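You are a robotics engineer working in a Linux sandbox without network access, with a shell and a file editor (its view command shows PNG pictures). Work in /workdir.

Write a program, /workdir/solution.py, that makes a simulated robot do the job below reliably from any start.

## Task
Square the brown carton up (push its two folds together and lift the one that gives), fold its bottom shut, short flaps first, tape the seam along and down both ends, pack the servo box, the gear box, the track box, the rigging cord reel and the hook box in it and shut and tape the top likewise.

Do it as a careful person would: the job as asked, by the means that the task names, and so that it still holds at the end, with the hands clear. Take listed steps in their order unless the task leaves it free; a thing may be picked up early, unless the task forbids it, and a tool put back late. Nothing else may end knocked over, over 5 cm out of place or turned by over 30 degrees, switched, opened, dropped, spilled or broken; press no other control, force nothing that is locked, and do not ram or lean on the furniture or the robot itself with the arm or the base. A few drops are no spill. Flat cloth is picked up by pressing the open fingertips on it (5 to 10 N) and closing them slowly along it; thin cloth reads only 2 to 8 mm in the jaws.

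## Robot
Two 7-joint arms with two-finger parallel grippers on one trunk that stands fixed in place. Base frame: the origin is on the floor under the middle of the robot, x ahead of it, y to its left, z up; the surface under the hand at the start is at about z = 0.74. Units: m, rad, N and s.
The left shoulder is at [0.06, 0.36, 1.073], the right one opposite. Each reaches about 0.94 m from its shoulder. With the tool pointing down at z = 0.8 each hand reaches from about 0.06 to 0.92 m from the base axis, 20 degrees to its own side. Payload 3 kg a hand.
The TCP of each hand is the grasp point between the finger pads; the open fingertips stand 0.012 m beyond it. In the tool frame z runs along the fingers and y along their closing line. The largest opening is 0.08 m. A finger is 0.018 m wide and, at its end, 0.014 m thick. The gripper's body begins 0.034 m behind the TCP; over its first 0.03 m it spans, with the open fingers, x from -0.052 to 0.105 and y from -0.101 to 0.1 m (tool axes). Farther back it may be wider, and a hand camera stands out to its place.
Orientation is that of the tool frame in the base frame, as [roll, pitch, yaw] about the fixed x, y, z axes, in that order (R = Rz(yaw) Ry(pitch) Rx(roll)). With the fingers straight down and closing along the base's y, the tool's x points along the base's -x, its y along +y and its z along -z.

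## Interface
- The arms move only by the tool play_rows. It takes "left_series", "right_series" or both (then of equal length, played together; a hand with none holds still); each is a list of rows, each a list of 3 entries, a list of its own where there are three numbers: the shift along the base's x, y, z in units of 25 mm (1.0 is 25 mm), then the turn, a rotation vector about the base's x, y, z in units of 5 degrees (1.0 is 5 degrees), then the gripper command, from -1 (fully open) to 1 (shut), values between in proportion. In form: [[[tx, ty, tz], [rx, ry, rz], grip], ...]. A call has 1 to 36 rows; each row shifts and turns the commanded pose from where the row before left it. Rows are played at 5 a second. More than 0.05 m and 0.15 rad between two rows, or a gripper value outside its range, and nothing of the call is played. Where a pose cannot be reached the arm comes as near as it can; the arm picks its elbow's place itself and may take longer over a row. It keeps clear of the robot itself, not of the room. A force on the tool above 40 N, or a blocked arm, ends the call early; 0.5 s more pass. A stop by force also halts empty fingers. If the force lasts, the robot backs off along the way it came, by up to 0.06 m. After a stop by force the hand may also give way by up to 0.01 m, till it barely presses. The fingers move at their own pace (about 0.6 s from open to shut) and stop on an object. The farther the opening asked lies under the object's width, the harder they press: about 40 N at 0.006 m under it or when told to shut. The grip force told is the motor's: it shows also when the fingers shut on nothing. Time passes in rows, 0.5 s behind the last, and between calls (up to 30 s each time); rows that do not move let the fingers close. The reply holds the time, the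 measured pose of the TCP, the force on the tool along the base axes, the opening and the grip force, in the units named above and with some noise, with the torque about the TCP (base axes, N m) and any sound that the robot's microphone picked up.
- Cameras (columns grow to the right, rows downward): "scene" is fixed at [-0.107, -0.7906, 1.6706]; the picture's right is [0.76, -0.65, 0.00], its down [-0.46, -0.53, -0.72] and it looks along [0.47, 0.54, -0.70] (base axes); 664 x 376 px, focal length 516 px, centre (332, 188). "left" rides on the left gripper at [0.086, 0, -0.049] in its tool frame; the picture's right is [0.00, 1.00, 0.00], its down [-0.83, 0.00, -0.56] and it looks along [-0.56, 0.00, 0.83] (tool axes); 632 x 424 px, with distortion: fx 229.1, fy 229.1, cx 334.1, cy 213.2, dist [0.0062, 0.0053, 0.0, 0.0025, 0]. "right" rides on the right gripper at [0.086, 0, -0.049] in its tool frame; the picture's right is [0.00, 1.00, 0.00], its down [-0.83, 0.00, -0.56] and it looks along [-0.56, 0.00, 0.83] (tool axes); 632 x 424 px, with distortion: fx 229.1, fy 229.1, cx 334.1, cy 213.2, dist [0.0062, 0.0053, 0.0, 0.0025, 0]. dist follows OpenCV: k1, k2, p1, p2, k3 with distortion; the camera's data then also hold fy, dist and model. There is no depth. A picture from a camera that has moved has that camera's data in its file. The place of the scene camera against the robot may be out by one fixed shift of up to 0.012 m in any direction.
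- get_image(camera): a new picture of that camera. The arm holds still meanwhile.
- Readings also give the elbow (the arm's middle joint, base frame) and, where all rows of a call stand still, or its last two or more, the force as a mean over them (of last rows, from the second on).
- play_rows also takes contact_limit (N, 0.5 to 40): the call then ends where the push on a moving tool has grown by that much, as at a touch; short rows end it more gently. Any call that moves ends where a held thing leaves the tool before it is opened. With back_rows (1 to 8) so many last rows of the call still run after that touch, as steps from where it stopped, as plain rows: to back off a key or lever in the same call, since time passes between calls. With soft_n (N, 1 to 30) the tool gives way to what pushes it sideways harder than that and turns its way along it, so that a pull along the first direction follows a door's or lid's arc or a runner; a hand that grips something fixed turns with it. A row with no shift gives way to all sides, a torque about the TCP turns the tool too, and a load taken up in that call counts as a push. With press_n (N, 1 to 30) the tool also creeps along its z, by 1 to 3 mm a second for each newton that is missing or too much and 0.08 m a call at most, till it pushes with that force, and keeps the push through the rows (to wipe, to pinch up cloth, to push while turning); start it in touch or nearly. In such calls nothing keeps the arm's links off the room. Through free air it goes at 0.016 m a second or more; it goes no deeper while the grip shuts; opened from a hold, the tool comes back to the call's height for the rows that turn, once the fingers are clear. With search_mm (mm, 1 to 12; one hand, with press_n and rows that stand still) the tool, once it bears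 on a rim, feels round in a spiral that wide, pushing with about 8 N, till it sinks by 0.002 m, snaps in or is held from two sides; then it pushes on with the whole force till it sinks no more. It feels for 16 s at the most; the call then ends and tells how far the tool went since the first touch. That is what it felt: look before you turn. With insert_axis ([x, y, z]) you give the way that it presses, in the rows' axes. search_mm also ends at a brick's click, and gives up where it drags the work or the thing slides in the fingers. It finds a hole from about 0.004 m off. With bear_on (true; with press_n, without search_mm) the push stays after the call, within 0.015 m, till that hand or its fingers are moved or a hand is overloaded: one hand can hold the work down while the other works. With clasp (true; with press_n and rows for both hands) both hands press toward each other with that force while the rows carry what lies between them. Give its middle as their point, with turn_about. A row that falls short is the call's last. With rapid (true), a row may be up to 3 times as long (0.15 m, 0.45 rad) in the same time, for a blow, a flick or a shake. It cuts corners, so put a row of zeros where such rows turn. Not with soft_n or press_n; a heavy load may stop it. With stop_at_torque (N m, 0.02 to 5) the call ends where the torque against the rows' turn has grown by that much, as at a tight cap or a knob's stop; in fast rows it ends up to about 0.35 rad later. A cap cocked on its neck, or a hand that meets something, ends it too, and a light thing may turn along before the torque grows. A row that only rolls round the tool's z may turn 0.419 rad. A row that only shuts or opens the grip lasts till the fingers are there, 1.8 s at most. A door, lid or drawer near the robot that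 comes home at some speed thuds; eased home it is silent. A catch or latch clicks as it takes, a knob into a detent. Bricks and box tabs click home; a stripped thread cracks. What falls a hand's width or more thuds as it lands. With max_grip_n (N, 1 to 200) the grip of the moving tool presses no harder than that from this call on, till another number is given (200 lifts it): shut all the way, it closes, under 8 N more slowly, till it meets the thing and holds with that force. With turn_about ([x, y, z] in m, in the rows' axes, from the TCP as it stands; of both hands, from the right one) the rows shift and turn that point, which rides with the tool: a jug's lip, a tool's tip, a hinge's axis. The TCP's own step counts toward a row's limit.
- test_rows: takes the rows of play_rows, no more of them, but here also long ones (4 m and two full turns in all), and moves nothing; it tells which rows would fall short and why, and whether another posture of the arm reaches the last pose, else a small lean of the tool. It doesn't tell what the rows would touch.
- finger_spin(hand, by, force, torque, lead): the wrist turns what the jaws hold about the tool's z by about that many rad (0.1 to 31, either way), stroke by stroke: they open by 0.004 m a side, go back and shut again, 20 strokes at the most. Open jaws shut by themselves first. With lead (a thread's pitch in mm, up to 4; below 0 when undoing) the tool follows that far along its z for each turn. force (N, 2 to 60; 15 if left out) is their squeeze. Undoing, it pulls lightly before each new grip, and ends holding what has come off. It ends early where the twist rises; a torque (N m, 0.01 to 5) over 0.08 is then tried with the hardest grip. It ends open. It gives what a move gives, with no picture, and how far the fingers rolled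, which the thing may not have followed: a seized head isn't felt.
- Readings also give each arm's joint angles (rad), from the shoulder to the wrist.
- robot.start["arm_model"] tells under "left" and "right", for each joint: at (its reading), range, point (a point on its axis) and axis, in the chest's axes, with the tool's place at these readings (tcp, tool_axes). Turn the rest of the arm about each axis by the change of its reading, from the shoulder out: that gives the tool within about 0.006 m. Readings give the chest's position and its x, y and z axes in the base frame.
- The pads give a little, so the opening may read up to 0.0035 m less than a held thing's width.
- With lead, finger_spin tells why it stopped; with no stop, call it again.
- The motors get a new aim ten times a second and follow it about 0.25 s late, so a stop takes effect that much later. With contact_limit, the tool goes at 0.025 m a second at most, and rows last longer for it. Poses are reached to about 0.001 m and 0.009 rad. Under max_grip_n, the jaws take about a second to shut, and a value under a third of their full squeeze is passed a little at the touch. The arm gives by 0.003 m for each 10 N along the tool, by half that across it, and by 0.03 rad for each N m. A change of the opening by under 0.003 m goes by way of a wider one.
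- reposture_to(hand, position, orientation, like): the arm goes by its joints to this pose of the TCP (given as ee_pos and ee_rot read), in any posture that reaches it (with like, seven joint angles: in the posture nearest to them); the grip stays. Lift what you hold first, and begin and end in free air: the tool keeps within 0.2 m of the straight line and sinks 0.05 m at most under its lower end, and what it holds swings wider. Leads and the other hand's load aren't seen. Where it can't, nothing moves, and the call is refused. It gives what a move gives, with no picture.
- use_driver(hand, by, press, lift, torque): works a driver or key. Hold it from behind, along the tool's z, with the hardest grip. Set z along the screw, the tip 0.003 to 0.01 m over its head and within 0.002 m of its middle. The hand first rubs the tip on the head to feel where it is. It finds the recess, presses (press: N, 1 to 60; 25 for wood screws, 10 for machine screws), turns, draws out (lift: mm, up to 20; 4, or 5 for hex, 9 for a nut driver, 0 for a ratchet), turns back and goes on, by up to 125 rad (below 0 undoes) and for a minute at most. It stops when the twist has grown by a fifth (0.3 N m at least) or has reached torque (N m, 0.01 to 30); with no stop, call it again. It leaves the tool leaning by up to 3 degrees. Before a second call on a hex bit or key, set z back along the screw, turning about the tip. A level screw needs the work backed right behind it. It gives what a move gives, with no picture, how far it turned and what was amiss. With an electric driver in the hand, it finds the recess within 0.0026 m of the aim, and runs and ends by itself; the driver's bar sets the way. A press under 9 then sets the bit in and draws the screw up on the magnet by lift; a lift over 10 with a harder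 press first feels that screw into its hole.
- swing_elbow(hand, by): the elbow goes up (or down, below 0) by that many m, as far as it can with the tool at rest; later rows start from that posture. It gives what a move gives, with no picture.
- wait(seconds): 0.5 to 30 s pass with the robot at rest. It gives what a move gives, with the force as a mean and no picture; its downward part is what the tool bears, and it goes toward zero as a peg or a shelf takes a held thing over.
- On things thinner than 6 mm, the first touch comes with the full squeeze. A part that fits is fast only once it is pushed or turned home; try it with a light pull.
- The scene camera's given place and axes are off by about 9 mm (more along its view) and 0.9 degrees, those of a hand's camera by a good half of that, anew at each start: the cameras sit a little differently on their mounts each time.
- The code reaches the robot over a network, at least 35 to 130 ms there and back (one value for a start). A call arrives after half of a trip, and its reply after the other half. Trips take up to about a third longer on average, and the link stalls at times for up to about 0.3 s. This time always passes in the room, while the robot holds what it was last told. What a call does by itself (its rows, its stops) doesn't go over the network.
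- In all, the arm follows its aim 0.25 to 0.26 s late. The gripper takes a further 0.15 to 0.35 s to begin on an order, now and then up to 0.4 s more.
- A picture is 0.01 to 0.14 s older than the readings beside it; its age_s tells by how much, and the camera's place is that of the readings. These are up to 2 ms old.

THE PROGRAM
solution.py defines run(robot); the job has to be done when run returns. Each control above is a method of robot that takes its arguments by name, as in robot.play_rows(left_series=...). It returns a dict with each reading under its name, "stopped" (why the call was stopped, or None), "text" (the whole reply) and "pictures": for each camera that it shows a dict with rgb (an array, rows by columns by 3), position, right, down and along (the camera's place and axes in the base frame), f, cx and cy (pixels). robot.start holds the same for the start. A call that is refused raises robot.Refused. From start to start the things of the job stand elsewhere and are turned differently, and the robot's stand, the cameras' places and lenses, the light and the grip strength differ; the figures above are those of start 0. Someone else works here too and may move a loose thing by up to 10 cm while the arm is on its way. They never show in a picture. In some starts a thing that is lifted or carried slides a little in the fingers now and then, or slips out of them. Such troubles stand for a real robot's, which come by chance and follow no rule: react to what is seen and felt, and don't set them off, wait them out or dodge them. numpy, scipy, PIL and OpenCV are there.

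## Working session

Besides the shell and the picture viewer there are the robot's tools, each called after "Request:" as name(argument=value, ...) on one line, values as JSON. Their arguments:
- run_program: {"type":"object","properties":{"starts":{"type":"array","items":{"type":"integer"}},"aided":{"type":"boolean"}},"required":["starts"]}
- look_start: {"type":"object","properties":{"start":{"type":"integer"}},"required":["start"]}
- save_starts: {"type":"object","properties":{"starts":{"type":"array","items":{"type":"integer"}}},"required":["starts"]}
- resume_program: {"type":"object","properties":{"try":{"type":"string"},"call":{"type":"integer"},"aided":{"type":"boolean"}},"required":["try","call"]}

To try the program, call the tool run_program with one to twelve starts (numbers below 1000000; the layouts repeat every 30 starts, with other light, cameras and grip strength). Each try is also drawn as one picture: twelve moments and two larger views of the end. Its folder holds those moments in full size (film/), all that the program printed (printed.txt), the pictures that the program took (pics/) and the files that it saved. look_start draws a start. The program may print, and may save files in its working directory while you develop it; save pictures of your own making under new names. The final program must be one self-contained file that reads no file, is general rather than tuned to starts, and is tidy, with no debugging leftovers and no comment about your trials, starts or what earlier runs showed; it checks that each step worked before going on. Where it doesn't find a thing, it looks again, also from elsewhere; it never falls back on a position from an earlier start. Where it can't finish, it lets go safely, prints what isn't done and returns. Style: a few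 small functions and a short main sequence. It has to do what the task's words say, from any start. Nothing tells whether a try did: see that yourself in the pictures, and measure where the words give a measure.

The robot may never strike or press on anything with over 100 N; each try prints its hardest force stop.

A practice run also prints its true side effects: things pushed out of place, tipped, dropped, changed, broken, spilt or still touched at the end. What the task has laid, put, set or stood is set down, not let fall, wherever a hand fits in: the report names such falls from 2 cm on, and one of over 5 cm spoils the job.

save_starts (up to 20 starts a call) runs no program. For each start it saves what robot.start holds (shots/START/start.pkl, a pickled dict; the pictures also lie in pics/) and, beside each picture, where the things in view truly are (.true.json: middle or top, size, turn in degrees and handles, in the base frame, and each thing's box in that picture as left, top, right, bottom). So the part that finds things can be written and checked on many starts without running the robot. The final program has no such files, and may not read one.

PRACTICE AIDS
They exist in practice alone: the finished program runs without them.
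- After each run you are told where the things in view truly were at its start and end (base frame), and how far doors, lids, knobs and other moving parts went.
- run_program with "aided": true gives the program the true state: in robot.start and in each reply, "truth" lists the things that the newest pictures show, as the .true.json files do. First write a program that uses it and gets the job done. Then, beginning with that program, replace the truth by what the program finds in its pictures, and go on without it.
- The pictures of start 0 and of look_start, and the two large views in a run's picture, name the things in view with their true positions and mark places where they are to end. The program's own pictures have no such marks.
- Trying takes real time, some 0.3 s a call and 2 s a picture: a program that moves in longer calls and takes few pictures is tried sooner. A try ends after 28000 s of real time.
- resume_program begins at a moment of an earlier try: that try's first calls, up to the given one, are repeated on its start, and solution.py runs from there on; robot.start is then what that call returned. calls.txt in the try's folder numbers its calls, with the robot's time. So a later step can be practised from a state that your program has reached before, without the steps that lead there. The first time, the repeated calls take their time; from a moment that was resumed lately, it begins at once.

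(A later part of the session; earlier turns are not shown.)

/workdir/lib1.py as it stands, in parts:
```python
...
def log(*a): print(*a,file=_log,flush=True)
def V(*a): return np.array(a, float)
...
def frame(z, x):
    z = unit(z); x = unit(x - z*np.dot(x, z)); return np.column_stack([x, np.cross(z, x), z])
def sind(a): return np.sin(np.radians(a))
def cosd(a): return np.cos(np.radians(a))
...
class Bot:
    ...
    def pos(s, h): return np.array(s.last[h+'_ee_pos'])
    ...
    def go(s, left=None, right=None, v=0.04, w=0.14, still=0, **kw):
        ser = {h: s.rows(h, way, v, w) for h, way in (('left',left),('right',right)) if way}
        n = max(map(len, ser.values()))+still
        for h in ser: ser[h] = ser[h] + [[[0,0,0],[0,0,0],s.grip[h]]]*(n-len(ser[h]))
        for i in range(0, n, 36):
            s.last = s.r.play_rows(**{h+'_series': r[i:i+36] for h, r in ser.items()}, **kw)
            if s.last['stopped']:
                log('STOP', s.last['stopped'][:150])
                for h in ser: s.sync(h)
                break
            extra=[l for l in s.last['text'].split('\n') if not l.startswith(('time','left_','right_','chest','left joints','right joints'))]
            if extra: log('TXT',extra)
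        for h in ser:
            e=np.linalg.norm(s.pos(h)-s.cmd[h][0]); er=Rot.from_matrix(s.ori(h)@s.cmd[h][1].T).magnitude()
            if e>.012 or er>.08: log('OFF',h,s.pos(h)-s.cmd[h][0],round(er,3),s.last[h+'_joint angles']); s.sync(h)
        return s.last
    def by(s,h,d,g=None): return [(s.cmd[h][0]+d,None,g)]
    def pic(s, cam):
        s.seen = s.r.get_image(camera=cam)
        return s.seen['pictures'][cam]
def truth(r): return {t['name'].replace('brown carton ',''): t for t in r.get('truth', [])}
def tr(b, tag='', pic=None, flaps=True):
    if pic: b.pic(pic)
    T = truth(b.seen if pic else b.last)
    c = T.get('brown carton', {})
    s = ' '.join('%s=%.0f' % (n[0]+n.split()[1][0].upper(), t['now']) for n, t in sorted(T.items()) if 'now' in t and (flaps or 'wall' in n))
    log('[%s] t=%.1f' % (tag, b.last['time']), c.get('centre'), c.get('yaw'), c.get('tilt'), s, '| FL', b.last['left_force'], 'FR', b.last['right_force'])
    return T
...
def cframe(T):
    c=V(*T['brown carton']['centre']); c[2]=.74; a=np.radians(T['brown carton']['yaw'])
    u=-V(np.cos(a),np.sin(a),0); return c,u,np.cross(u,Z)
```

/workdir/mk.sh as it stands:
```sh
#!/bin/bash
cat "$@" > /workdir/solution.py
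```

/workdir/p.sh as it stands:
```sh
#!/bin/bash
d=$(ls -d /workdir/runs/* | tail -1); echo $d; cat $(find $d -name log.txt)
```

```bash
cd /workdir; ./p.sh
```

```text
/workdir/runs/008_start3
VAR 0 0.002 0 0.002 [-0.0005  0.0003  0.0003] [-0.0015 -0.0006 -0.0005]
[0] t=7.5 [0.478, -0.088, 0.742] -89.0 0 bW=178 lW=2 rW=2 | FL [-0.9, 4.1, 1.6] FR [-0.2, -3.6, 0.6]
[1] t=8.5 [0.478, -0.088, 0.742] -89.0 0 bW=178 lW=2 rW=2 | FL [-1.0, 6.9, 2.2] FR [1.2, -8.3, -0.7]
[2] t=9.5 [0.478, -0.089, 0.742] -89.0 0 bW=178 lW=2 rW=2 | FL [-0.8, 14.7, 4.2] FR [1.8, -14.5, -0.8]
[3] t=10.4 [0.478, -0.088, 0.742] -89.0 0 bW=178 lW=2 rW=2 | FL [-2.1, 17.2, 5.0] FR [0.8, -18.4, 0.3]
[4] t=11.4 [0.478, -0.088, 0.742] -89.0 0 bW=177 lW=3 rW=3 | FL [-0.9, 22.1, 5.0] FR [0.2, -25.1, 0.5]
[5] t=12.4 [0.479, -0.088, 0.742] -89.0 0 bW=177 lW=3 rW=3 | FL [-3.1, 27.1, 6.5] FR [0.4, -30.7, 1.0]
[rel] t=13.4 [0.477, -0.088, 0.742] -89.0 0 bW=178 lW=2 | FL [0.1, 0.8, 0.5] FR [-0.3, 0.0, 0.7]
STOP stopped in row 2 (left hand): the force on the tool passed its limit at 40 N (the readings are from after the stop); the commanded pose is now the mea
VAR 20 0.002 0 0.002 [-0.0013  0.0004  0.0046] [-0.0004 -0.0006  0.0047]
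TXT ['stops so far: 1, the hardest at 40 N']
TXT ['stops so far: 1, the hardest at 40 N']
[0] t=17.5 [0.477, -0.088, 0.742] -89.0 0 bW=178 lW=2 | FL [0.2, 2.5, 2.0] FR [-0.2, -4.1, 0.6]
TXT ['stops so far: 1, the hardest at 40 N']
[1] t=18.5 [0.477, -0.088, 0.742] -89.0 0 bW=178 lW=2 | FL [-0.2, 6.7, 1.0] FR [-0.3, -8.0, 0.3]
TXT ['stops so far: 1, the hardest at 40 N']
[2] t=19.4 [0.478, -0.088, 0.742] -89.0 0 bW=178 lW=2 | FL [1.0, 13.4, 1.1] FR [-1.3, -12.4, -0.1]
TXT ['stops so far: 1, the hardest at 40 N']
[3] t=20.4 [0.478, -0.088, 0.742] -89.0 0 bW=178 lW=2 | FL [-1.5, 17.9, 2.5] FR [0.7, -20.0, -0.2]
TXT ['stops so far: 1, the hardest at 40 N']
[4] t=21.4 [0.478, -0.088, 0.742] -89.0 0 bW=178 lW=2 | FL [-1.5, 23.7, 4.1] FR [0.7, -22.1, -0.1]
TXT ['stops so far: 1, the hardest at 40 N']
[5] t=22.3 [0.478, -0.088, 0.742] -89.0 0 bW=177 lW=3 | FL [-1.1, 26.4, 3.2] FR [1.0, -26.4, 0.4]
TXT ['stops so far: 1, the hardest at 40 N']
OFF left [ 0.0021  0.0131 -0.0001] 0.014 [0.658, 0.572, 0.073, 2.234, 1.094, 0.232, 1.243]
OFF right [-0.0001 -0.0125 -0.0006] 0.015 [0.042, 0.38, 0.003, 2.608, -0.075, 0.155, 1.682]
[6] t=23.3 [0.478, -0.088, 0.742] -89.0 0 bW=177 lW=3 | FL [-1.2, 30.9, 4.3] FR [0.0, -32.2, 1.0]
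TXT ['stops so far: 1, the hardest at 40 N']
[rel] t=24.2 [0.479, -0.088, 0.742] -89.0 0 bW=178 lW=2 | FL [-1.4, 24.4, 14.6] FR [-0.5, -23.6, 10.4]
TXT ['stops so far: 1, the hardest at 40 N']
OFF left [-0.0031 -0.0141 -0.0009] 0.013 [0.656, 0.539, 0.086, 2.241, 1.096, 0.25, 1.251]
OFF right [-0.0003  0.012  -0.0001] 0.017 [-0.771, 0.459, 0.703, 2.59, 0.274, 0.255, 1.161]
TXT ['stops so far: 1, the hardest at 40 N']
VAR 20 0.002 20 0.0085 [ 0.0012 -0.0031  0.009 ] [-0.0003 -0.001   0.0002]
TXT ['stops so far: 1, the hardest at 40 N']
TXT ['stops so far: 1, the hardest at 40 N']
[0] t=28.6 [0.478, -0.076, 0.742] -89.0 0 bW=178 lW=2 | FL [-4.3, 3.0, 20.0] FR [-0.3, -0.9, 0.3]
TXT ['stops so far: 1, the hardest at 40 N']
[1] t=29.6 [0.479, -0.077, 0.742] -89.0 0 bW=178 lW=2 | FL [-3.5, 7.4, 20.5] FR [-0.5, 1.1, -0.1]
TXT ['stops so far: 1, the hardest at 40 N']
[2] t=30.6 [0.479, -0.079, 0.742] -89.0 0 bW=178 lW=2 | FL [-2.5, 6.9, 20.1] FR [0.2, -0.4, 0.3]
TXT ['stops so far: 1, the hardest at 40 N']
[3] t=31.5 [0.48, -0.081, 0.742] -89.0 0 bW=178 lW=2 | FL [-0.9, 7.1, 20.4] FR [0.0, -3.7, -0.9]
TXT ['stops so far: 1, the hardest at 40 N']
[4] t=32.5 [0.48, -0.081, 0.742] -89.0 0 bW=178 lW=2 | FL [-1.2, 9.7, 20.5] FR [0.5, -5.9, -0.8]
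TXT ['stops so far: 1, the hardest at 40 N']
[5] t=33.5 [0.48, -0.081, 0.742] -89.0 0 bW=178 lW=2 | FL [-3.7, 15.9, 22.1] FR [-0.8, -12.4, -0.8]
TXT ['stops so far: 1, the hardest at 40 N']
OFF left [0.003  0.0089 0.0087] 0.005 [0.653, 0.569, 0.075, 2.224, 1.089, 0.241, 1.253]
[6] t=34.5 [0.48, -0.081, 0.742] -89.0 0 bW=178 lW=2 | FL [-4.2, 20.3, 22.6] FR [0.0, -17.9, 0.5]
TXT ['stops so far: 1, the hardest at 40 N']
[7] t=35.4 [0.481, -0.081, 0.743] -89.0 1 bW=178 lW=2 | FL [-2.7, 24.6, 20.2] FR [-0.3, -20.6, -0.5]
TXT ['stops so far: 1, the hardest at 40 N']
OFF left [ 0.0032 -0.0085  0.0087] 0.013 [0.63, 0.571, 0.098, 2.22, 1.117, 0.236, 1.213]
[rel] t=36.5 [0.48, -0.082, 0.742] -89.0 0 bW=178 lW=2 | FL [5.9, 0.3, 34.5] FR [-0.2, -0.5, -0.4]
TXT ['stops so far: 1, the hardest at 40 N']
OFF left [-0.0045 -0.     -0.0125] 0.002 [0.616, 0.548, 0.099, 2.26, 1.126, 0.236, 1.194]
TXT ['stops so far: 1, the hardest at 40 N']
VAR 20 0.003 20 0.007 [-0.0011 -0.0005  0.007 ] [-0.0006 -0.0007  0.0001]
TXT ['stops so far: 1, the hardest at 40 N']
TXT ['stops so far: 1, the hardest at 40 N']
[0] t=40.0 [0.48, -0.072, 0.742] -89.0 0 bW=178 lW=2 | FL [-5.7, 6.4, 25.5] FR [0.3, 0.0, 0.1]
TXT ['stops so far: 1, the hardest at 40 N']
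[1] t=41.0 [0.48, -0.072, 0.742] -88.0 0 bW=178 lW=2 | FL [-4.3, 9.0, 26.5] FR [0.4, 0.8, 0.1]
TXT ['stops so far: 1, the hardest at 40 N']
[2] t=41.9 [0.481, -0.073, 0.742] -88.0 0 bW=178 lW=2 | FL [-1.6, 9.7, 26.1] FR [-0.3, 0.8, -0.2]
TXT ['stops so far: 1, the hardest at 40 N']
[3] t=42.9 [0.481, -0.076, 0.742] -89.0 0 bW=178 lW=2 | FL [-2.4, 9.8, 29.1] FR [0.3, -3.7, -0.7]
TXT ['stops so far: 1, the hardest at 40 N']
[4] t=43.9 [0.481, -0.076, 0.742] -88.0 0 bW=178 lW=2 | FL [-3.1, 13.5, 29.3] FR [-0.2, -10.0, 0.1]
TXT ['stops so far: 1, the hardest at 40 N']
[5] t=44.8 [0.482, -0.076, 0.742] -88.0 0 bW=178 lW=2 | FL [-5.7, 20.7, 30.4] FR [-0.6, -15.3, -0.3]
TXT ['stops so far: 1, the hardest at 40 N']
OFF left [0.0022 0.01   0.007 ] 0.013 [0.648, 0.565, 0.072, 2.234, 1.079, 0.239, 1.248]
[6] t=45.8 [0.482, -0.076, 0.742] -88.0 0 bW=178 lW=2 | FL [-5.0, 23.8, 29.6] FR [0.3, -19.1, -0.1]
STOP stopped in row 1 (left hand): the force on the tool passed its limit at 41 N (the readings are from after the stop); the commanded pose is now the mea
[7] t=46.6 [0.482, -0.076, 0.742] -88.0 0 bW=178 lW=2 | FL [1.4, -0.3, 2.0] FR [-0.5, -0.9, 0.0]
TXT ['stops so far: 2, the hardest at 41 N']
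[rel] t=47.6 [0.481, -0.075, 0.742] -88.0 0 bW=178 lW=2 | FL [1.2, -2.1, 17.1] FR [0.3, 0.2, 0.6]
TXT ['stops so far: 2, the hardest at 41 N']
STOP stopped in row 2 (left hand): the force on the tool passed its limit at 40 N (the readings are from after the stop); the commanded pose is now the mea
VAR 20 0.002 20 0.003 [ 0.     -0.0004  0.0104] [0.0007 0.     0.004 ]
TXT ['stops so far: 3, the hardest at 41 N']
TXT ['stops so far: 3, the hardest at 41 N']
[0] t=51.4 [0.481, -0.072, 0.742] -88.0 0 bW=178 lW=2 | FL [0.3, 0.5, 0.2] FR [0.2, 0.1, -0.5]
TXT ['stops so far: 3, the hardest at 41 N']
[1] t=52.3 [0.481, -0.072, 0.742] -88.0 0 bW=178 lW=2 | FL [-0.8, 0.3, -1.0] FR [-0.1, -0.3, 0.3]
TXT ['stops so far: 3, the hardest at 41 N']
[2] t=53.3 [0.481, -0.072, 0.742] -88.0 0 bW=178 lW=2 | FL [-0.5, 0.5, 0.4] FR [0.1, 0.3, 0.1]
TXT ['stops so far: 3, the hardest at 41 N']
[3] t=54.3 [0.481, -0.072, 0.742] -88.0 0 bW=178 lW=2 | FL [0.1, -1.1, 0.8] FR [1.0, 0.6, 0.3]
TXT ['stops so far: 3, the hardest at 41 N']
[4] t=55.2 [0.482, -0.071, 0.742] -88.0 0 bW=178 lW=2 | FL [0.4, 0.3, 0.1] FR [-0.2, 0.6, 0.6]
TXT ['stops so far: 3, the hardest at 41 N']
[5] t=56.2 [0.482, -0.071, 0.742] -88.0 0 bW=178 lW=2 | FL [0.6, 0.9, 1.0] FR [1.2, -0.5, -0.2]
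TXT ['stops so far: 3, the hardest at 41 N']
[6] t=57.2 [0.482, -0.071, 0.742] -88.0 0 bW=178 lW=2 | FL [-0.3, 2.4, 0.9] FR [-0.2, -1.5, 0.1]
TXT ['stops so far: 3, the hardest at 41 N']
[7] t=58.1 [0.482, -0.072, 0.742] -88.0 0 bW=178 lW=2 | FL [-0.8, 3.8, 2.6] FR [1.0, -1.7, 1.8]
TXT ['stops so far: 3, the hardest at 41 N']
[rel] t=59.4 [0.483, -0.067, 0.742] -88.0 0 bW=178 lW=2 | FL [-0.5, -5.7, 15.7] FR [-0.2, -0.8, -0.3]
TXT ['stops so far: 3, the hardest at 41 N']
STOP stopped in row 2 (left hand): the force on the tool passed its limit at 40 N (the readings are from after the stop); the commanded pose is now the mea
VAR 20 0.003 20 0.01 [0.0017 0.0008 0.0097] [ 0.002  -0.0006  0.0133]
TXT ['stops so far: 4, the hardest at 41 N']
TXT ['stops so far: 4, the hardest at 41 N']
[0] t=63.2 [0.483, -0.067, 0.742] -88.0 0 bW=178 lW=2 | FL [-0.1, 0.0, -0.2] FR [0.4, -0.2, -0.9]
TXT ['stops so far: 4, the hardest at 41 N']
[1] t=64.2 [0.483, -0.067, 0.742] -88.0 0 bW=178 lW=2 | FL [-0.5, 0.0, 0.4] FR [0.3, -0.6, 0.1]
TXT ['stops so far: 4, the hardest at 41 N']
[2] t=65.1 [0.483, -0.067, 0.742] -88.0 0 bW=178 lW=2 | FL [-0.5, -0.1, -0.2] FR [0.6, 0.2, -0.3]
TXT ['stops so far: 4, the hardest at 41 N']
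[3] t=66.1 [0.483, -0.067, 0.742] -88.0 0 bW=178 lW=2 | FL [0.2, -0.3, -0.9] FR [0.5, 0.3, -0.1]
TXT ['stops so far: 4, the hardest at 41 N']
[4] t=67.1 [0.483, -0.067, 0.742] -88.0 0 bW=178 lW=2 | FL [-0.1, -0.8, -0.4] FR [0.4, 0.0, -0.2]
TXT ['stops so far: 4, the hardest at 41 N']
[5] t=68.0 [0.483, -0.067, 0.742] -88.0 0 bW=178 lW=2 | FL [0.4, 0.1, -0.1] FR [0.1, -0.2, 0.0]
TXT ['stops so far: 4, the hardest at 41 N']
[6] t=69.0 [0.483, -0.067, 0.742] -88.0 0 bW=178 lW=2 | FL [0.3, -0.2, 0.9] FR [0.1, 0.7, -0.3]
TXT ['stops so far: 4, the hardest at 41 N']
[7] t=70.0 [0.483, -0.068, 0.742] -88.0 0 bW=178 lW=2 | FL [0.0, -0.5, 0.3] FR [0.3, -0.5, 0.6]
TXT ['stops so far: 4, the hardest at 41 N']
[rel] t=71.2 [0.483, -0.063, 0.742] -88.0 0 bW=178 lW=2 | FL [1.5, -9.1, 13.8] FR [0.3, 0.0, -0.3]
```

```bash
cd /workdir; python3 - <<'E'
s=open('lib1.py').read()
s=s.replace("'left joints','right joints')","'left joints','right joints','stops so')")
s=s.replace("if e>.012 or er>.08:","if e>.008+.0005*np.linalg.norm(s.last[h+'_force']) or er>.08:")
open('lib1.py','w').write(s)
E
cat > e1.py <<'E'
def run(robot):
    b = Bot(robot)
    c,u,w=cframe(truth(robot.start))
    loc=lambda h:((b.pos(h)-c)@np.column_stack([u,Z])).round(4)
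    RL=frame(-Z,u); RR=frame(-Z,-u)
    L=c+u*.113+Z*.0145; Rr=c-u*.253+Z*.0145
    b.go(left=[(L+Z*.1,RL,0)],right=[(Rr+Z*.1,RR,0)])
    b.go(left=[(L,RL)],right=[(Rr,RR)],v=.02)
    b.go(left=b.by('left',-u*.015),right=b.by('right',u*.015),v=.003,still=2)
    tr(b,'pre','scene',flaps=False)
    p=b.cmd['right'][0]; q=b.cmd['left'][0]
    for th,rel in [(3,0),(4,0),(5,0),(7,0),(10,.2),(14,.4),(20,.6),(27,.7),(35,.8),(45,.8)]:
        b.go(left=[(q+u*rel*.011,)],right=[(p+u*(.14*(1-cosd(th))-rel*.011)+Z*.14*(sind(th)-sind(2)),)],v=.003,still=2)
        tr(b,th,flaps=False); log('   ',loc('left'),loc('right'))
    b.pic('right');b.pic('left');b.pic('scene')
    b.go(right=b.by('right',-u*.06),v=.01)
    tr(b,'rel','scene')
    b.last=robot.wait(seconds=5); tr(b,'5s')
E
./mk.sh lib1.py e1.py
```

```text
(no output)
```

Request:
run_program(starts=[3], aided=true)

```text
start 3: the program ran to its end; ended at 32 s after 20 calls; force stops 0; side effects: none; picture: runs/009_start3/film.png
truly, at the start (base frame, m): brown carton middle [0.478, -0.088, 0.742], turned -89.0 degrees; servo box middle [0.428, 0.194, 0.759], turned -87.0 degrees; brown carton inside top [0.438, -0.088, 0.813], turned -89.0 degrees; gear box middle [0.427, 0.094, 0.758], turned -96.0 degrees; track box middle [0.338, 0.187, 0.76], turned -94.0 degrees; rigging cord reel middle [0.337, 0.085, 0.76], turned 89.0 degrees; hook box middle [0.514, 0.128, 0.761], turned -85.0 degrees; brown carton back wall middle [0.479, -0.228, 0.751], turned to 178.0 degrees (shut 90.0, open 0.0); yellow duster middle [0.585, 0.359, 0.756]; brown carton back top flap middle [0.56, -0.227, 0.751], turned to 0.0 degrees (shut 90.0, open 0.0); blue bench towel middle [0.445, 0.39, 0.756]; brown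 carton right wall middle [0.479, -0.258, 0.744], turned to 2.0 degrees (shut 90.0, open 0.0); brown carton right top flap middle [0.557, -0.257, 0.744], turned to -0.0 degrees (shut 90.0, open 0.0); goods board middle [0.422, 0.144, 0.743], turned -91.0 degrees; brown carton back bottom flap middle [0.398, -0.228, 0.751], turned to 0.0 degrees (shut 90.0, open 0.0); brown carton right bottom flap middle [0.402, -0.258, 0.744], turned to -0.0 degrees (shut 90.0, open 0.0)
truly, at the end (base frame, m): brown carton middle [0.478, -0.091, 0.742], turned -89.0 degrees; brown carton inside top [0.438, -0.092, 0.813], turned -89.0 degrees; gear box middle [0.427, 0.094, 0.758], turned -96.0 degrees; track box middle [0.338, 0.187, 0.76], turned -94.0 degrees; rigging cord reel middle [0.337, 0.085, 0.76], turned 89.0 degrees; hook box middle [0.514, 0.128, 0.761], turned -85.0 degrees; brown carton left wall middle [0.477, -0.059, 0.761], turned to 13.0 degrees (shut 90.0, open 0.0); brown carton left bottom flap middle [0.4, -0.061, 0.761], turned to 0.0 degrees (shut 90.0, open 0.0); brown carton left top flap middle [0.555, -0.058, 0.761], turned to 0.0 degrees (shut 90.0, open 0.0); brown carton right wall middle [0.481, -0.26, 0.758], turned to 13.0 degrees (shut 90.0, open 0.0); goods board middle [0.422, 0.144, 0.743], turned -91.0 degrees; brown carton front bottom flap middle [0.397, -0.093, 0.742], turned to 0.1 degrees (shut 90.0, open 0.0); brown carton front top flap middle [0.559, -0.09, 0.742], turned to 0.0 degrees (shut 90.0, open 0.0); red tape gun middle [0.485, -0.473, 0.775], turned -1.0 degrees; brown carton back wall middle [0.481, -0.228, 0.777], turned to 167.0 degrees (shut 90.0, open 0.0); brown carton right top flap middle [0.559, -0.259, 0.758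], turned to -0.0 degrees (shut 90.0, open 0.0)
truly, parts that move: brown carton back wall turns from 90 (shut) to 0 (open) degrees: 178 at the start, 134.1 to 178 on the way, 167 at the end; brown carton back top flap turns from 90 (shut) to 0 (open) degrees: 0 at the start, 0 to 0 on the way, 0 at the end; brown carton right wall turns from 90 (shut) to 0 (open) degrees: 2 at the start, 2 to 45.9 on the way, 13 at the end; brown carton right top flap turns from 90 (shut) to 0 (open) degrees: -0 at the start, -0 to -0 on the way, -0 at the end; brown carton back bottom flap turns from 90 (shut) to 0 (open) degrees: 0 at the start, 0 to 0 on the way, 0 at the end; brown carton right bottom flap turns from 90 (shut) to 0 (open) degrees: -0 at the start, -0 to -0 on the way, -0 at the end; brown carton left wall turns from 90 (shut) to 0 (open) degrees: 2 at the start, 2 to 45.9 on the way, 13 at the end; brown carton left bottom flap turns from 90 (shut) to 0 (open) degrees: 0 at the start, 0 to 0 on the way, 0 at the end
```

```bash
cd /workdir; ./p.sh
```

```text
/workdir/runs/009_start3
[pre] t=6.7 [0.478, -0.088, 0.742] -89.0 0 bW=178 lW=2 rW=2 | FL [-3.0, 25.6, 10.1] FR [1.0, -28.2, 0.3]
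[3] t=8.0 [0.478, -0.088, 0.742] -89.0 0 bW=177 lW=3 rW=3 | FL [-2.3, 25.8, 8.8] FR [1.1, -26.0, 1.8]
    [0.1083 0.0148] [-0.2486  0.0159]
[4] t=9.1 [0.479, -0.088, 0.742] -89.0 0 bW=176 lW=4 rW=4 | FL [-2.2, 26.3, 9.4] FR [0.2, -26.1, 0.9]
    [0.1084 0.0148] [-0.2485  0.0184]
[5] t=10.3 [0.479, -0.088, 0.742] -89.0 0 bW=175 lW=5 rW=5 | FL [-2.0, 26.5, 9.0] FR [0.2, -25.4, 1.0]
    [0.1084 0.0147] [-0.2481  0.0213]
[7] t=11.7 [0.479, -0.088, 0.742] -89.0 0 bW=173 lW=7 rW=7 | FL [-2.0, 27.0, 10.7] FR [0.4, -28.7, 1.9]
    [0.1084 0.0147] [-0.2475  0.0259]
[10] t=13.2 [0.479, -0.088, 0.742] -89.0 0 bW=170 lW=10 rW=10 | FL [-3.0, 21.6, 8.3] FR [0.6, -23.0, 2.7]
    [0.1088 0.0147] [-0.2464  0.0333]
[14] t=15.0 [0.479, -0.087, 0.742] -89.0 0 bW=166 lW=14 rW=14 | FL [0.6, 17.0, 5.3] FR [0.7, -17.4, 2.2]
    [0.1097 0.0144] [-0.244   0.0427]
[20] t=17.0 [0.479, -0.087, 0.742] -89.0 0 bW=160 lW=20 rW=20 | FL [-0.4, 12.2, 3.4] FR [0.7, -11.0, 1.4]
    [0.1099 0.0145] [-0.2402  0.057 ]
[27] t=19.1 [0.479, -0.087, 0.742] -89.0 0 bW=153 lW=27 rW=27 | FL [-0.2, 10.7, 4.3] FR [0.3, -9.0, 2.1]
    [0.1101 0.0144] [-0.2334  0.0737]
[35] t=21.5 [0.478, -0.087, 0.742] -89.0 0 bW=145 lW=35 rW=35 | FL [-0.7, 9.2, 1.0] FR [1.3, -7.5, 3.2]
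    [0.1106 0.0143] [-0.224   0.0901]
[45] t=24.3 [0.479, -0.088, 0.742] -89.0 0 bW=134 lW=46 rW=46 | FL [0.1, 8.0, 0.8] FR [0.6, -6.5, 3.6]
    [0.1103 0.0141] [-0.2085  0.1101]
[rel] t=26.3 [0.478, -0.091, 0.742] -89.0 0 bW=167 fB=0 fT=0 lB=0 lT=0 lW=13 rB=-0 rT=-0 rW=13 | FL [-0.1, 1.1, -0.2] FR [0.2, 0.3, 0.7]
[5s] t=31.9 [0.478, -0.091, 0.742] -89.0 0 bW=167 fB=0 fT=0 lB=0 lT=0 lW=13 rB=-0 rT=-0 rW=13 | FL [0.8, 0.2, 0.2] FR [0.4, -0.8, -0.3]
```

```bash
cd /workdir; cat > e1.py <<'E'
def square(b,c,u,w,to):
    loc=lambda h:((b.pos(h)-c)@np.column_stack([u,Z])).round(4)
    RL=frame(-Z,u); RR=frame(-Z,-u)
    L=c+u*.113+Z*.0145; Rr=c-u*.253+Z*.0145
    b.go(left=[(L+Z*.1,RL,0)],right=[(Rr+Z*.1,RR,0)])
    b.go(left=[(L,RL)],right=[(Rr,RR)],v=.02)
    b.go(left=b.by('left',-u*.015),right=b.by('right',u*.015),v=.003,still=2)
    p=b.cmd['right'][0]; q=b.cmd['left'][0]
    st=[(3,0),(4,0),(5,0),(7,0),(10,.2),(14,.4),(20,.6),(27,.7),(35,.8),(45,.9)]
    for th,rel in st:
        b.go(left=[(q+u*rel*.011,)],right=[(p+u*(.14*(1-cosd(th))-rel*.011)+Z*.14*(sind(th)-sind(2)),)],v=.004)
    tr(b,45,'scene',flaps=False)
    # left body bears on the wall from here on
    for th in range(50,to+1,5):
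        lu=max(.110,.103+.045-.048*cosd(th)/sind(th)) if th<=90 else .148+.10*-cosd(th)/sind(th)
        b.go(left=[(c+u*lu+Z*.0145,)],right=[(c+u*(-.111-.14*cosd(th))+Z*(.0145-.005+.14*sind(th)),)],v=.006,still=2)
        tr(b,th,flaps=False); log('   ',loc('left'),loc('right'))
def run(robot):
    b = Bot(robot)
    c,u,w=cframe(truth(robot.start))
    square(b,c,u,w,90)
    b.pic('right');b.pic('left');b.pic('scene')
    b.go(right=b.by('right',-u*.12),v=.01)
    tr(b,'rel','scene')
    b.last=robot.wait(seconds=5); tr(b,'5s')
E
./mk.sh lib1.py e1.py
```

```text
(no output)
```

Request:
run_program(starts=[3], aided=true)

```text
start 3: the program ran to its end; ended at 41 s after 29 calls; force stops 0; side effects: goods board is still touched; picture: runs/010_start3/film.png
truly, at the start (base frame, m): brown carton middle [0.478, -0.088, 0.742], turned -89.0 degrees; servo box middle [0.428, 0.194, 0.759], turned -87.0 degrees; brown carton inside top [0.438, -0.088, 0.813], turned -89.0 degrees; gear box middle [0.427, 0.094, 0.758], turned -96.0 degrees; track box middle [0.338, 0.187, 0.76], turned -94.0 degrees; rigging cord reel middle [0.337, 0.085, 0.76], turned 89.0 degrees; hook box middle [0.514, 0.128, 0.761], turned -85.0 degrees; brown carton back wall middle [0.479, -0.228, 0.751], turned to 178.0 degrees (shut 90.0, open 0.0); yellow duster middle [0.585, 0.359, 0.756]; brown carton back top flap middle [0.56, -0.227, 0.751], turned to 0.0 degrees (shut 90.0, open 0.0); blue bench towel middle [0.445, 0.39, 0.756]; brown carton right wall middle [0.479, -0.258, 0.744], turned to 2.0 degrees (shut 90.0, open 0.0); brown carton right top flap middle [0.557, -0.257, 0.744], turned to -0.0 degrees (shut 90.0, open 0.0); goods board middle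 [0.422, 0.144, 0.743], turned -91.0 degrees; brown carton back bottom flap middle [0.398, -0.228, 0.751], turned to 0.0 degrees (shut 90.0, open 0.0); brown carton right bottom flap middle [0.402, -0.258, 0.744], turned to -0.0 degrees (shut 90.0, open 0.0)
truly, at the end (base frame, m): brown carton middle [0.476, -0.058, 0.742], turned -89.0 degrees; brown carton inside top [0.437, -0.058, 0.813], turned -89.0 degrees; gear box middle [0.428, 0.101, 0.758], turned -94.0 degrees; track box middle [0.336, 0.191, 0.76], turned -92.0 degrees; rigging cord reel middle [0.338, 0.089, 0.76], turned 91.0 degrees; hook box middle [0.514, 0.137, 0.761], turned -83.0 degrees; brown carton left wall middle [0.476, -0.012, 0.788], turned to 37.2 degrees (shut 90.0, open 0.0); goods board middle [0.422, 0.151, 0.743], turned -89.0 degrees; brown carton left top flap middle [0.553, -0.011, 0.788], turned to 0.0 degrees (shut 90.0, open 0.0); brown carton left bottom flap middle [0.398, -0.014, 0.788], turned to 0.0 degrees (shut 90.0, open 0.0); brown carton front top flap middle [0.558, -0.056, 0.742], turned to 0.1 degrees (shut 90.0, open 0.0); brown carton front bottom flap middle [0.395, -0.059, 0.742], turned to 0.1 degrees (shut 90.0, open 0.0); brown carton right wall middle [0.479, -0.215, 0.785], turned to 37.2 degrees (shut 90.0, open 0.0); brown carton back wall middle [0.478, -0.169, 0.83], turned to 142.8 degrees (shut 90.0, open 0.0); brown carton right top flap middle [0.556, -0.213, 0.784], turned to -0.0 degrees (shut 90.0, open 0.0); brown carton right bottom flap middle [0.401, -0.216, 0.784], turned to -0.0 degrees (shut 90.0, open 0.0)
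truly, parts that move: brown carton back wall turns from 90 (shut) to 0 (open) degrees: 178 at the start, 87.6 to 178 on the way, 142.8 at the end; brown carton back top flap turns from 90 (shut) to 0 (open) degrees: 0 at the start, 0 to 0 on the way, 0 at the end; brown carton right wall turns from 90 (shut) to 0 (open) degrees: 2 at the start, 2 to 92.4 on the way, 37.2 at the end; brown carton right top flap turns from 90 (shut) to 0 (open) degrees: -0 at the start, -0 to -0 on the way, -0 at the end; brown carton back bottom flap turns from 90 (shut) to 0 (open) degrees: 0 at the start, 0 to 0 on the way, 0 at the end; brown carton right bottom flap turns from 90 (shut) to 0 (open) degrees: -0 at the start, -0 to -0 on the way, -0 at the end; brown carton left wall turns from 90 (shut) to 0 (open) degrees: 2 at the start, 2 to 92.4 on the way, 37.2 at the end; brown carton left bottom flap turns from 90 (shut) to 0 (open) degrees: 0 at the start, 0 to 0 on the way, 0 at the end
```

```bash
cd /workdir; ./p.sh
```

```text
/workdir/runs/010_start3
[45] t=18.4 [0.479, -0.088, 0.742] -89.0 0 bW=135 lW=45 rW=45 | FL [0.2, 5.5, 1.1] FR [0.4, -6.1, 3.0]
[50] t=19.9 [0.479, -0.088, 0.742] -89.0 0 bW=132 lW=48 rW=48 | FL [-0.1, 3.5, 0.2] FR [-0.4, -2.8, 1.3]
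    [0.1113 0.014 ] [-0.2034  0.1162]
[55] t=21.4 [0.479, -0.083, 0.744] -89.0 1 bW=130 lW=50 rW=50 | FL [-0.5, 4.2, 0.0] FR [-0.1, -5.1, 0.1]
    [0.1163 0.014 ] [-0.1937  0.1232]
[60] t=23.0 [0.478, -0.078, 0.746] -89.0 2 bW=129 lW=51 rW=51 | FL [-0.4, 6.8, 2.7] FR [0.1, -7.9, 0.2]
    [0.1222 0.0148] [-0.185   0.1297]
[65] t=24.6 [0.478, -0.077, 0.745] -89.0 2 bW=124 lW=56 rW=56 | FL [-2.1, 8.4, 6.6] FR [0.9, -10.0, 0.6]
    [0.1271 0.0169] [-0.1742  0.1358]
[70] t=26.2 [0.478, -0.077, 0.744] -90.0 2 bW=118 lW=62 rW=62 | FL [-3.5, 9.9, 12.2] FR [1.1, -10.3, 0.4]
    [0.1324 0.0193] [-0.163   0.1413]
[75] t=27.7 [0.478, -0.077, 0.743] -90.0 1 bW=112 lW=68 rW=68 | FL [-2.9, 14.3, 13.3] FR [1.2, -11.3, 0.9]
    [0.1381 0.02  ] [-0.1514  0.1446]
[80] t=29.3 [0.478, -0.078, 0.742] -90.0 0 bW=106 lW=74 rW=74 | FL [-3.2, 16.4, 16.2] FR [1.1, -12.8, 0.2]
    [0.1434 0.0202] [-0.1398  0.1468]
[85] t=30.9 [0.478, -0.08, 0.742] -90.0 0 bW=100 lW=80 rW=80 | FL [-1.6, 17.9, 15.1] FR [1.1, -10.9, 2.3]
    [0.1483 0.0194] [-0.1278  0.1492]
[90] t=32.4 [0.479, -0.095, 0.742] -89.0 0 bW=88 lW=92 rW=92 | FL [0.3, 11.0, 11.8] FR [0.0, -7.1, 1.2]
    [0.1501 0.0183] [-0.1139  0.1493]
[rel] t=35.6 [0.476, -0.058, 0.742] -89.0 0 bT=0 bW=143 fB=0 fT=0 lB=0 lT=0 lW=37 rB=-0 rT=-0 rW=37 | FL [1.3, 8.6, 10.8] FR [0.1, -0.5, -0.1]
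[5s] t=41.3 [0.476, -0.058, 0.742] -89.0 0 bT=0 bW=143 fB=0 fT=0 lB=0 lT=0 lW=37 rB=-0 rT=-0 rW=37 | FL [1.5, 8.4, 10.2] FR [0.4, 0.5, -0.4]
```

```bash
cd /workdir; cat > e1.py <<'E'
def run(robot):
    b = Bot(robot)
    c,u,w=cframe(truth(robot.start))
    loc=lambda h:((b.pos(h)-c)@np.column_stack([u,Z])).round(4)
    P=lambda a,z:c+u*a+Z*z
    RL=frame(-Z,u); RR=frame(-Z,-u)
    L=P(.113,.0145); Rr=P(-.253,.0145)
    b.go(left=[(L+Z*.1,RL,0)],right=[(Rr+Z*.1,RR,0)])
    b.go(left=[(L,RL)],right=[(Rr,RR)],v=.02)
    b.go(left=b.by('left',-u*.015),right=b.by('right',u*.015),v=.003,still=2)
    lw,rw=[],[]
    for th,rel in [(4,0),(6,0),(8,0),(10,.2),(12,.3),(14,.4),(17,.5),(20,.6),(24,.65),(28,.7),(32,.75),(36,.8),(40,.85),(45,.9)]:
        lw.append((P(.098+rel*.011-.14*(1-cosd(th)),.0145),)); rw.append((P(-.238-rel*.011,.0145+.14*(sind(th)-sind(2))),))
    b.go(left=lw,right=rw,v=.02)
    tr(b,45,'scene',flaps=False)
    lw,rw=[],[]
    for th in range(48,88,3):
        f=-.04+.14*cosd(th)
        lw.append((P(f+max(.009,.050-.050*cosd(th)/sind(th)+.003/sind(th)),.0145),))
        rw.append((P(-.252,.0095+.14*sind(th)-np.interp(th,[55,87],[0,.03])),))
    b.go(left=lw,right=rw,v=.02,still=2)
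    tr(b,87,'scene',flaps=False); log('   ',loc('left'),loc('right'))
    for i in range(12):
        b.go(right=b.by('right',-Z*.002),still=2)
        tr(b,'dn',flaps=False); log('   ',loc('right'),b.last['right_wrist_torque'])
        if b.last['right_force'][2]>12: break
    b.pic('right');b.pic('left')
    b.go(left=b.by('left',u*.05),v=.01)
    tr(b,'leftoff','scene',flaps=False)
    b.last=robot.wait(seconds=20); tr(b,'20s',flaps=False)
E
./mk.sh lib1.py e1.py
```

```text
(no output)
```

Request:
run_program(starts=[3], aided=true)

```text
start 3: the program ran to its end; ended at 42 s after 17 calls; force stops 1, the hardest at 45 N; side effects: none; picture: runs/011_start3/film.png
truly, at the start (base frame, m): brown carton middle [0.478, -0.088, 0.742], turned -89.0 degrees; servo box middle [0.428, 0.194, 0.759], turned -87.0 degrees; brown carton inside top [0.438, -0.088, 0.813], turned -89.0 degrees; gear box middle [0.427, 0.094, 0.758], turned -96.0 degrees; track box middle [0.338, 0.187, 0.76], turned -94.0 degrees; rigging cord reel middle [0.337, 0.085, 0.76], turned 89.0 degrees; hook box middle [0.514, 0.128, 0.761], turned -85.0 degrees; brown carton back wall middle [0.479, -0.228, 0.751], turned to 178.0 degrees (shut 90.0, open 0.0); yellow duster middle [0.585, 0.359, 0.756]; brown carton back top flap middle [0.56, -0.227, 0.751], turned to 0.0 degrees (shut 90.0, open 0.0); blue bench towel middle [0.445, 0.39, 0.756]; brown carton right wall middle [0.479, -0.258, 0.744], turned to 2.0 degrees (shut 90.0, open 0.0); brown carton right top flap middle [0.557, -0.257, 0.744], turned to -0.0 degrees (shut 90.0, open 0.0); goods board middle [0.422, 0.144, 0.743], turned -91.0 degrees; brown carton back bottom flap middle [0.398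, -0.228, 0.751], turned to 0.0 degrees (shut 90.0, open 0.0); brown carton right bottom flap middle [0.402, -0.258, 0.744], turned to -0.0 degrees (shut 90.0, open 0.0)
truly, at the end (base frame, m): brown carton middle [0.482, -0.126, 0.742], turned -90.0 degrees; brown carton inside top [0.443, -0.126, 0.813], turned -90.0 degrees; gear box middle [0.427, 0.094, 0.758], turned -96.0 degrees; track box middle [0.338, 0.187, 0.76], turned -94.0 degrees; rigging cord reel middle [0.337, 0.085, 0.76], turned 89.0 degrees; hook box middle [0.514, 0.128, 0.761], turned -85.0 degrees; brown carton left wall middle [0.482, -0.09, 0.77], turned to 20.4 degrees (shut 90.0, open 0.0); brown carton right wall middle [0.483, -0.292, 0.766], turned to 20.4 degrees (shut 90.0, open 0.0); brown carton back wall middle [0.483, -0.257, 0.795], turned to 159.6 degrees (shut 90.0, open 0.0); brown carton left bottom flap middle [0.405, -0.091, 0.77], turned to 0.0 degrees (shut 90.0, open 0.0); brown carton left top flap middle [0.559, -0.09, 0.77], turned to 0.0 degrees (shut 90.0, open 0.0); brown carton right bottom flap middle [0.406, -0.292, 0.766], turned to -0.0 degrees (shut 90.0, open 0.0); brown carton right top flap middle [0.561, -0.291, 0.766], turned to -0.0 degrees (shut 90.0, open 0.0); brown carton back bottom flap middle [0.402, -0.257, 0.795], turned to 0.0 degrees (shut 90.0, open 0.0); brown carton back top flap middle [0.564, -0.256, 0.795], turned to 0.0 degrees (shut 90.0, open 0.0); red tape gun middle [0.485, -0.473, 0.775], turned -1.0 degrees
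truly, parts that move: brown carton back wall turns from 90 (shut) to 0 (open) degrees: 178 at the start, 123.9 to 178 on the way, 159.6 at the end; brown carton back top flap turns from 90 (shut) to 0 (open) degrees: 0 at the start, 0 to 0 on the way, 0 at the end; brown carton right wall turns from 90 (shut) to 0 (open) degrees: 2 at the start, 2 to 56.1 on the way, 20.4 at the end; brown carton right top flap turns from 90 (shut) to 0 (open) degrees: -0 at the start, -0 to -0 on the way, -0 at the end; brown carton back bottom flap turns from 90 (shut) to 0 (open) degrees: 0 at the start, 0 to 0 on the way, 0 at the end; brown carton right bottom flap turns from 90 (shut) to 0 (open) degrees: -0 at the start, -0 to -0 on the way, -0 at the end; brown carton left wall turns from 90 (shut) to 0 (open) degrees: 2 at the start, 2 to 56.1 on the way, 20.4 at the end; brown carton left bottom flap turns from 90 (shut) to 0 (open) degrees: 0 at the start, 0 to 0 on the way, 0 at the end
```

```bash
cd /workdir; ./p.sh
```

```text
/workdir/runs/011_start3
[45] t=10.1 [0.479, -0.129, 0.742] -89.0 0 bW=134 lW=46 rW=46 | FL [-1.1, 6.6, 2.1] FR [0.5, -4.3, 1.4]
STOP stopped in row 15 (left hand): the force on the tool passed its limit at 45 N (the readings are from after the stop); the commanded pose is now the me
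[87] t=13.5 [0.482, -0.162, 0.742] -90.0 0 bW=124 lW=56 rW=56 | FL [-1.0, 6.9, 2.6] FR [0.2, -7.1, 0.2]
    [0.0379 0.0148] [-0.264   0.1272]
[dn] t=14.8 [0.483, -0.162, 0.742] -90.0 0 bW=124 lW=56 rW=56 | FL [-1.0, 6.8, 3.6] FR [0.1, -6.9, 1.5]
    [-0.2635  0.126 ] [-0.05, 0.08, 0.05]
[dn] t=15.9 [0.483, -0.162, 0.742] -90.0 0 bW=124 lW=56 rW=56 | FL [-1.7, 6.7, 3.5] FR [-1.6, -8.0, 3.4]
    [-0.264   0.1255] [-0.01, 0.06, 0.05]
[dn] t=17.1 [0.483, -0.161, 0.742] -90.0 0 bW=125 lW=55 rW=55 | FL [-1.5, 6.3, 4.5] FR [-1.0, -9.3, 6.0]
    [-0.265   0.1241] [-0.01, 0.04, 0.09]
[dn] t=18.3 [0.483, -0.161, 0.742] -90.0 0 bW=125 lW=55 rW=55 | FL [-0.9, 7.9, 3.7] FR [-0.1, -12.7, 8.9]
    [-0.2646  0.1228] [0.01, 0.03, 0.02]
[dn] t=19.4 [0.483, -0.161, 0.742] -90.0 0 bW=125 lW=55 rW=55 | FL [-0.7, 7.7, 3.6] FR [-1.0, -13.4, 13.1]
    [-0.265   0.1219] [0.02, 0.14, 0.11]
[leftoff] t=21.2 [0.482, -0.126, 0.742] -90.0 0 bW=160 lW=20 rW=20 | FL [0.4, 0.1, -0.5] FR [0.1, 0.4, -0.1]
[20s] t=41.8 [0.482, -0.126, 0.742] -90.0 0 bW=160 lW=20 rW=20 | FL [-0.2, 0.4, 0.1] FR [0.3, 0.2, 0.0]
```

```bash
cd /workdir; cat > sq.py <<'E'
def square(b,c,u,w,far=174):
    loc=lambda h:((b.pos(h)-c)@np.column_stack([u,Z])).round(4)
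    P=lambda a,z:c+u*a+Z*z
    lam=22
    RL=frame(-Z,u); RR=frame(-Z*cosd(lam)-u*sind(lam),-u)
    E=lambda a,z:(P(a,z)-RR@V(-.009,0,.012),RR)
    L=P(.113,.0145); Rr=E(-.248,.002)[0]
    b.go(left=[(L+Z*.1,RL,0)],right=[(Rr+Z*.1,RR,0)])
    b.go(left=[(L,RL)],right=[(Rr,RR)],v=.02)
    b.go(left=b.by('left',-u*.015),right=b.by('right',u*.015),v=.003,still=2)
    tr(b,'pre',flaps=False)
    lw,rw=[],[]
    for th,rel in [(4,0),(6,0),(8,0),(10,.2),(12,.3),(14,.4),(17,.5),(20,.6),(24,.65),(28,.7),(32,.75),(36,.8),(40,.85),(45,.85)]:
        lw.append((P(.098+rel*.011-.14*(1-cosd(th)),.0145),)); rw.append(E(-.233-rel*.011,.002+.14*(sind(th)-sind(2))))
    b.go(left=lw,right=rw,v=.02)
    tr(b,45,'scene',flaps=False)
    for ths in ((48,51,54,57),(60,63,66,69),(72,75,78),(81,84,87)):
        lw,rw=[],[]
        for th in ths:
            f=-.04+.14*cosd(th)
            lw.append((P(f+max(.0075,.046-.050*cosd(th)/sind(th)+.002/sind(th)),.0145),))
            rw.append(E(-.2425,.002+.14*(sind(th)-sind(2))-np.interp(th,[45,80],[0,.004])))
        b.go(left=lw,right=rw,v=.02,still=2)
        tr(b,th,flaps=False); log('   ',loc('left'),loc('right'))
    b.go(left=b.by('left',u*.05+Z*.01)+b.by('left',u*.15+Z*.2),v=.03)
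    T=tr(b,'leftoff','left',flaps=False)
    J=-.24-.14*-cosd(87)
    arc=lambda th:E(J-.131*cosd(th)-.003*sind(th),.003+.131*sind(th)-.003*cosd(th))
    for ths in (range(92,110,4),range(112,140,4),range(140,far+1,4)):
        b.go(right=[arc(t) for t in ths],v=.02,still=2); tr(b,ths[-1],flaps=False); log('   ',loc('right'))
    b.last=b.r.wait(seconds=10); tr(b,'held','scene',flaps=False)
    for ths in (range(far,130,-5),range(130,100,-5),range(100,80,-5),range(80,60,-5)):
        b.go(right=[arc(t) for t in ths],v=.02,still=2); tr(b,ths[-1],flaps=False)
    b.go(right=b.by('right',-u*.02+Z*.1))
    tr(b,'rel','scene')
E
cat > e1.py <<'E'
def run(robot):
    b = Bot(robot)
    c,u,w=cframe(truth(robot.start))
    square(b,c,u,w)
    b.last=robot.wait(seconds=10); tr(b,'10s',flaps=False)
E
./mk.sh lib1.py sq.py e1.py
```

```text
(no output)
```

Request:
run_program(starts=[3], aided=true)

```text
start 3: the program ran to its end; ended at 58 s after 23 calls; force stops 0; side effects: none; picture: runs/012_start3/film.png
truly, at the start (base frame, m): brown carton middle [0.478, -0.088, 0.742], turned -89.0 degrees; servo box middle [0.428, 0.194, 0.759], turned -87.0 degrees; brown carton inside top [0.438, -0.088, 0.813], turned -89.0 degrees; gear box middle [0.427, 0.094, 0.758], turned -96.0 degrees; track box middle [0.338, 0.187, 0.76], turned -94.0 degrees; rigging cord reel middle [0.337, 0.085, 0.76], turned 89.0 degrees; hook box middle [0.514, 0.128, 0.761], turned -85.0 degrees; brown carton back wall middle [0.479, -0.228, 0.751], turned to 178.0 degrees (shut 90.0, open 0.0); yellow duster middle [0.585, 0.359, 0.756]; brown carton back top flap middle [0.56, -0.227, 0.751], turned to 0.0 degrees (shut 90.0, open 0.0); blue bench towel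 middle [0.445, 0.39, 0.756]; brown carton right wall middle [0.479, -0.258, 0.744], turned to 2.0 degrees (shut 90.0, open 0.0); brown carton right top flap middle [0.557, -0.257, 0.744], turned to -0.0 degrees (shut 90.0, open 0.0); goods board middle [0.422, 0.144, 0.743], turned -91.0 degrees; brown carton back bottom flap middle [0.398, -0.228, 0.751], turned to 0.0 degrees (shut 90.0, open 0.0); brown carton right bottom flap middle [0.402, -0.258, 0.744], turned to -0.0 degrees (shut 90.0, open 0.0)
truly, at the end (base frame, m): brown carton middle [0.479, -0.129, 0.742], turned -89.0 degrees; servo box middle [0.428, 0.194, 0.759], turned -87.0 degrees; brown carton inside top [0.439, -0.129, 0.813], turned -89.0 degrees; gear box middle [0.427, 0.094, 0.758], turned -96.0 degrees; track box middle [0.338, 0.187, 0.76], turned -94.0 degrees; rigging cord reel middle [0.337, 0.085, 0.76], turned 89.0 degrees; hook box middle [0.514, 0.128, 0.761], turned -85.0 degrees; red tape gun middle [0.485, -0.473, 0.775], turned -1.0 degrees; goods board middle [0.422, 0.144, 0.743], turned -91.0 degrees; tape gun board middle [0.483, -0.473, 0.743], turned -91.0 degrees; brown carton right wall middle [0.481, -0.298, 0.75], turned to 6.7 degrees (shut 90.0, open 0.0); brown carton back wall middle [0.48, -0.268, 0.762], turned to 173.3 degrees (shut 90.0, open 0.0); brown carton right top flap middle [0.558, -0.297, 0.75], turned to -0.0 degrees (shut 90.0, open 0.0); brown carton right bottom flap middle [0.403, -0.299, 0.75], turned to -0.0 degrees (shut 90.0, open 0.0); brown carton back top flap middle [0.562, -0.267, 0.762], turned to 0.0 degrees (shut 90.0, open 0.0); brown carton back bottom flap middle [0.399, -0.268, 0.762], turned to 0.0 degrees (shut 90.0,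 open 0.0)
truly, parts that move: brown carton back wall turns from 90 (shut) to 0 (open) degrees: 178 at the start, 104.2 to 178 on the way, 173.3 at the end; brown carton back top flap turns from 90 (shut) to 0 (open) degrees: 0 at the start, 0 to 0 on the way, 0 at the end; brown carton right wall turns from 90 (shut) to 0 (open) degrees: 2 at the start, 2 to 75.8 on the way, 6.7 at the end; brown carton right top flap turns from 90 (shut) to 0 (open) degrees: -0 at the start, -0 to -0 on the way, -0 at the end; brown carton back bottom flap turns from 90 (shut) to 0 (open) degrees: 0 at the start, 0 to 0 on the way, 0 at the end; brown carton right bottom flap turns from 90 (shut) to 0 (open) degrees: -0 at the start, -0 to -0 on the way, -0 at the end; brown carton left wall turns from 90 (shut) to 0 (open) degrees: 2 at the start, 2 to 75.8 on the way, 6.7 at the end; brown carton left bottom flap turns from 90 (shut) to 0 (open) degrees: 0 at the start, 0 to 0 on the way, 0 at the end
```

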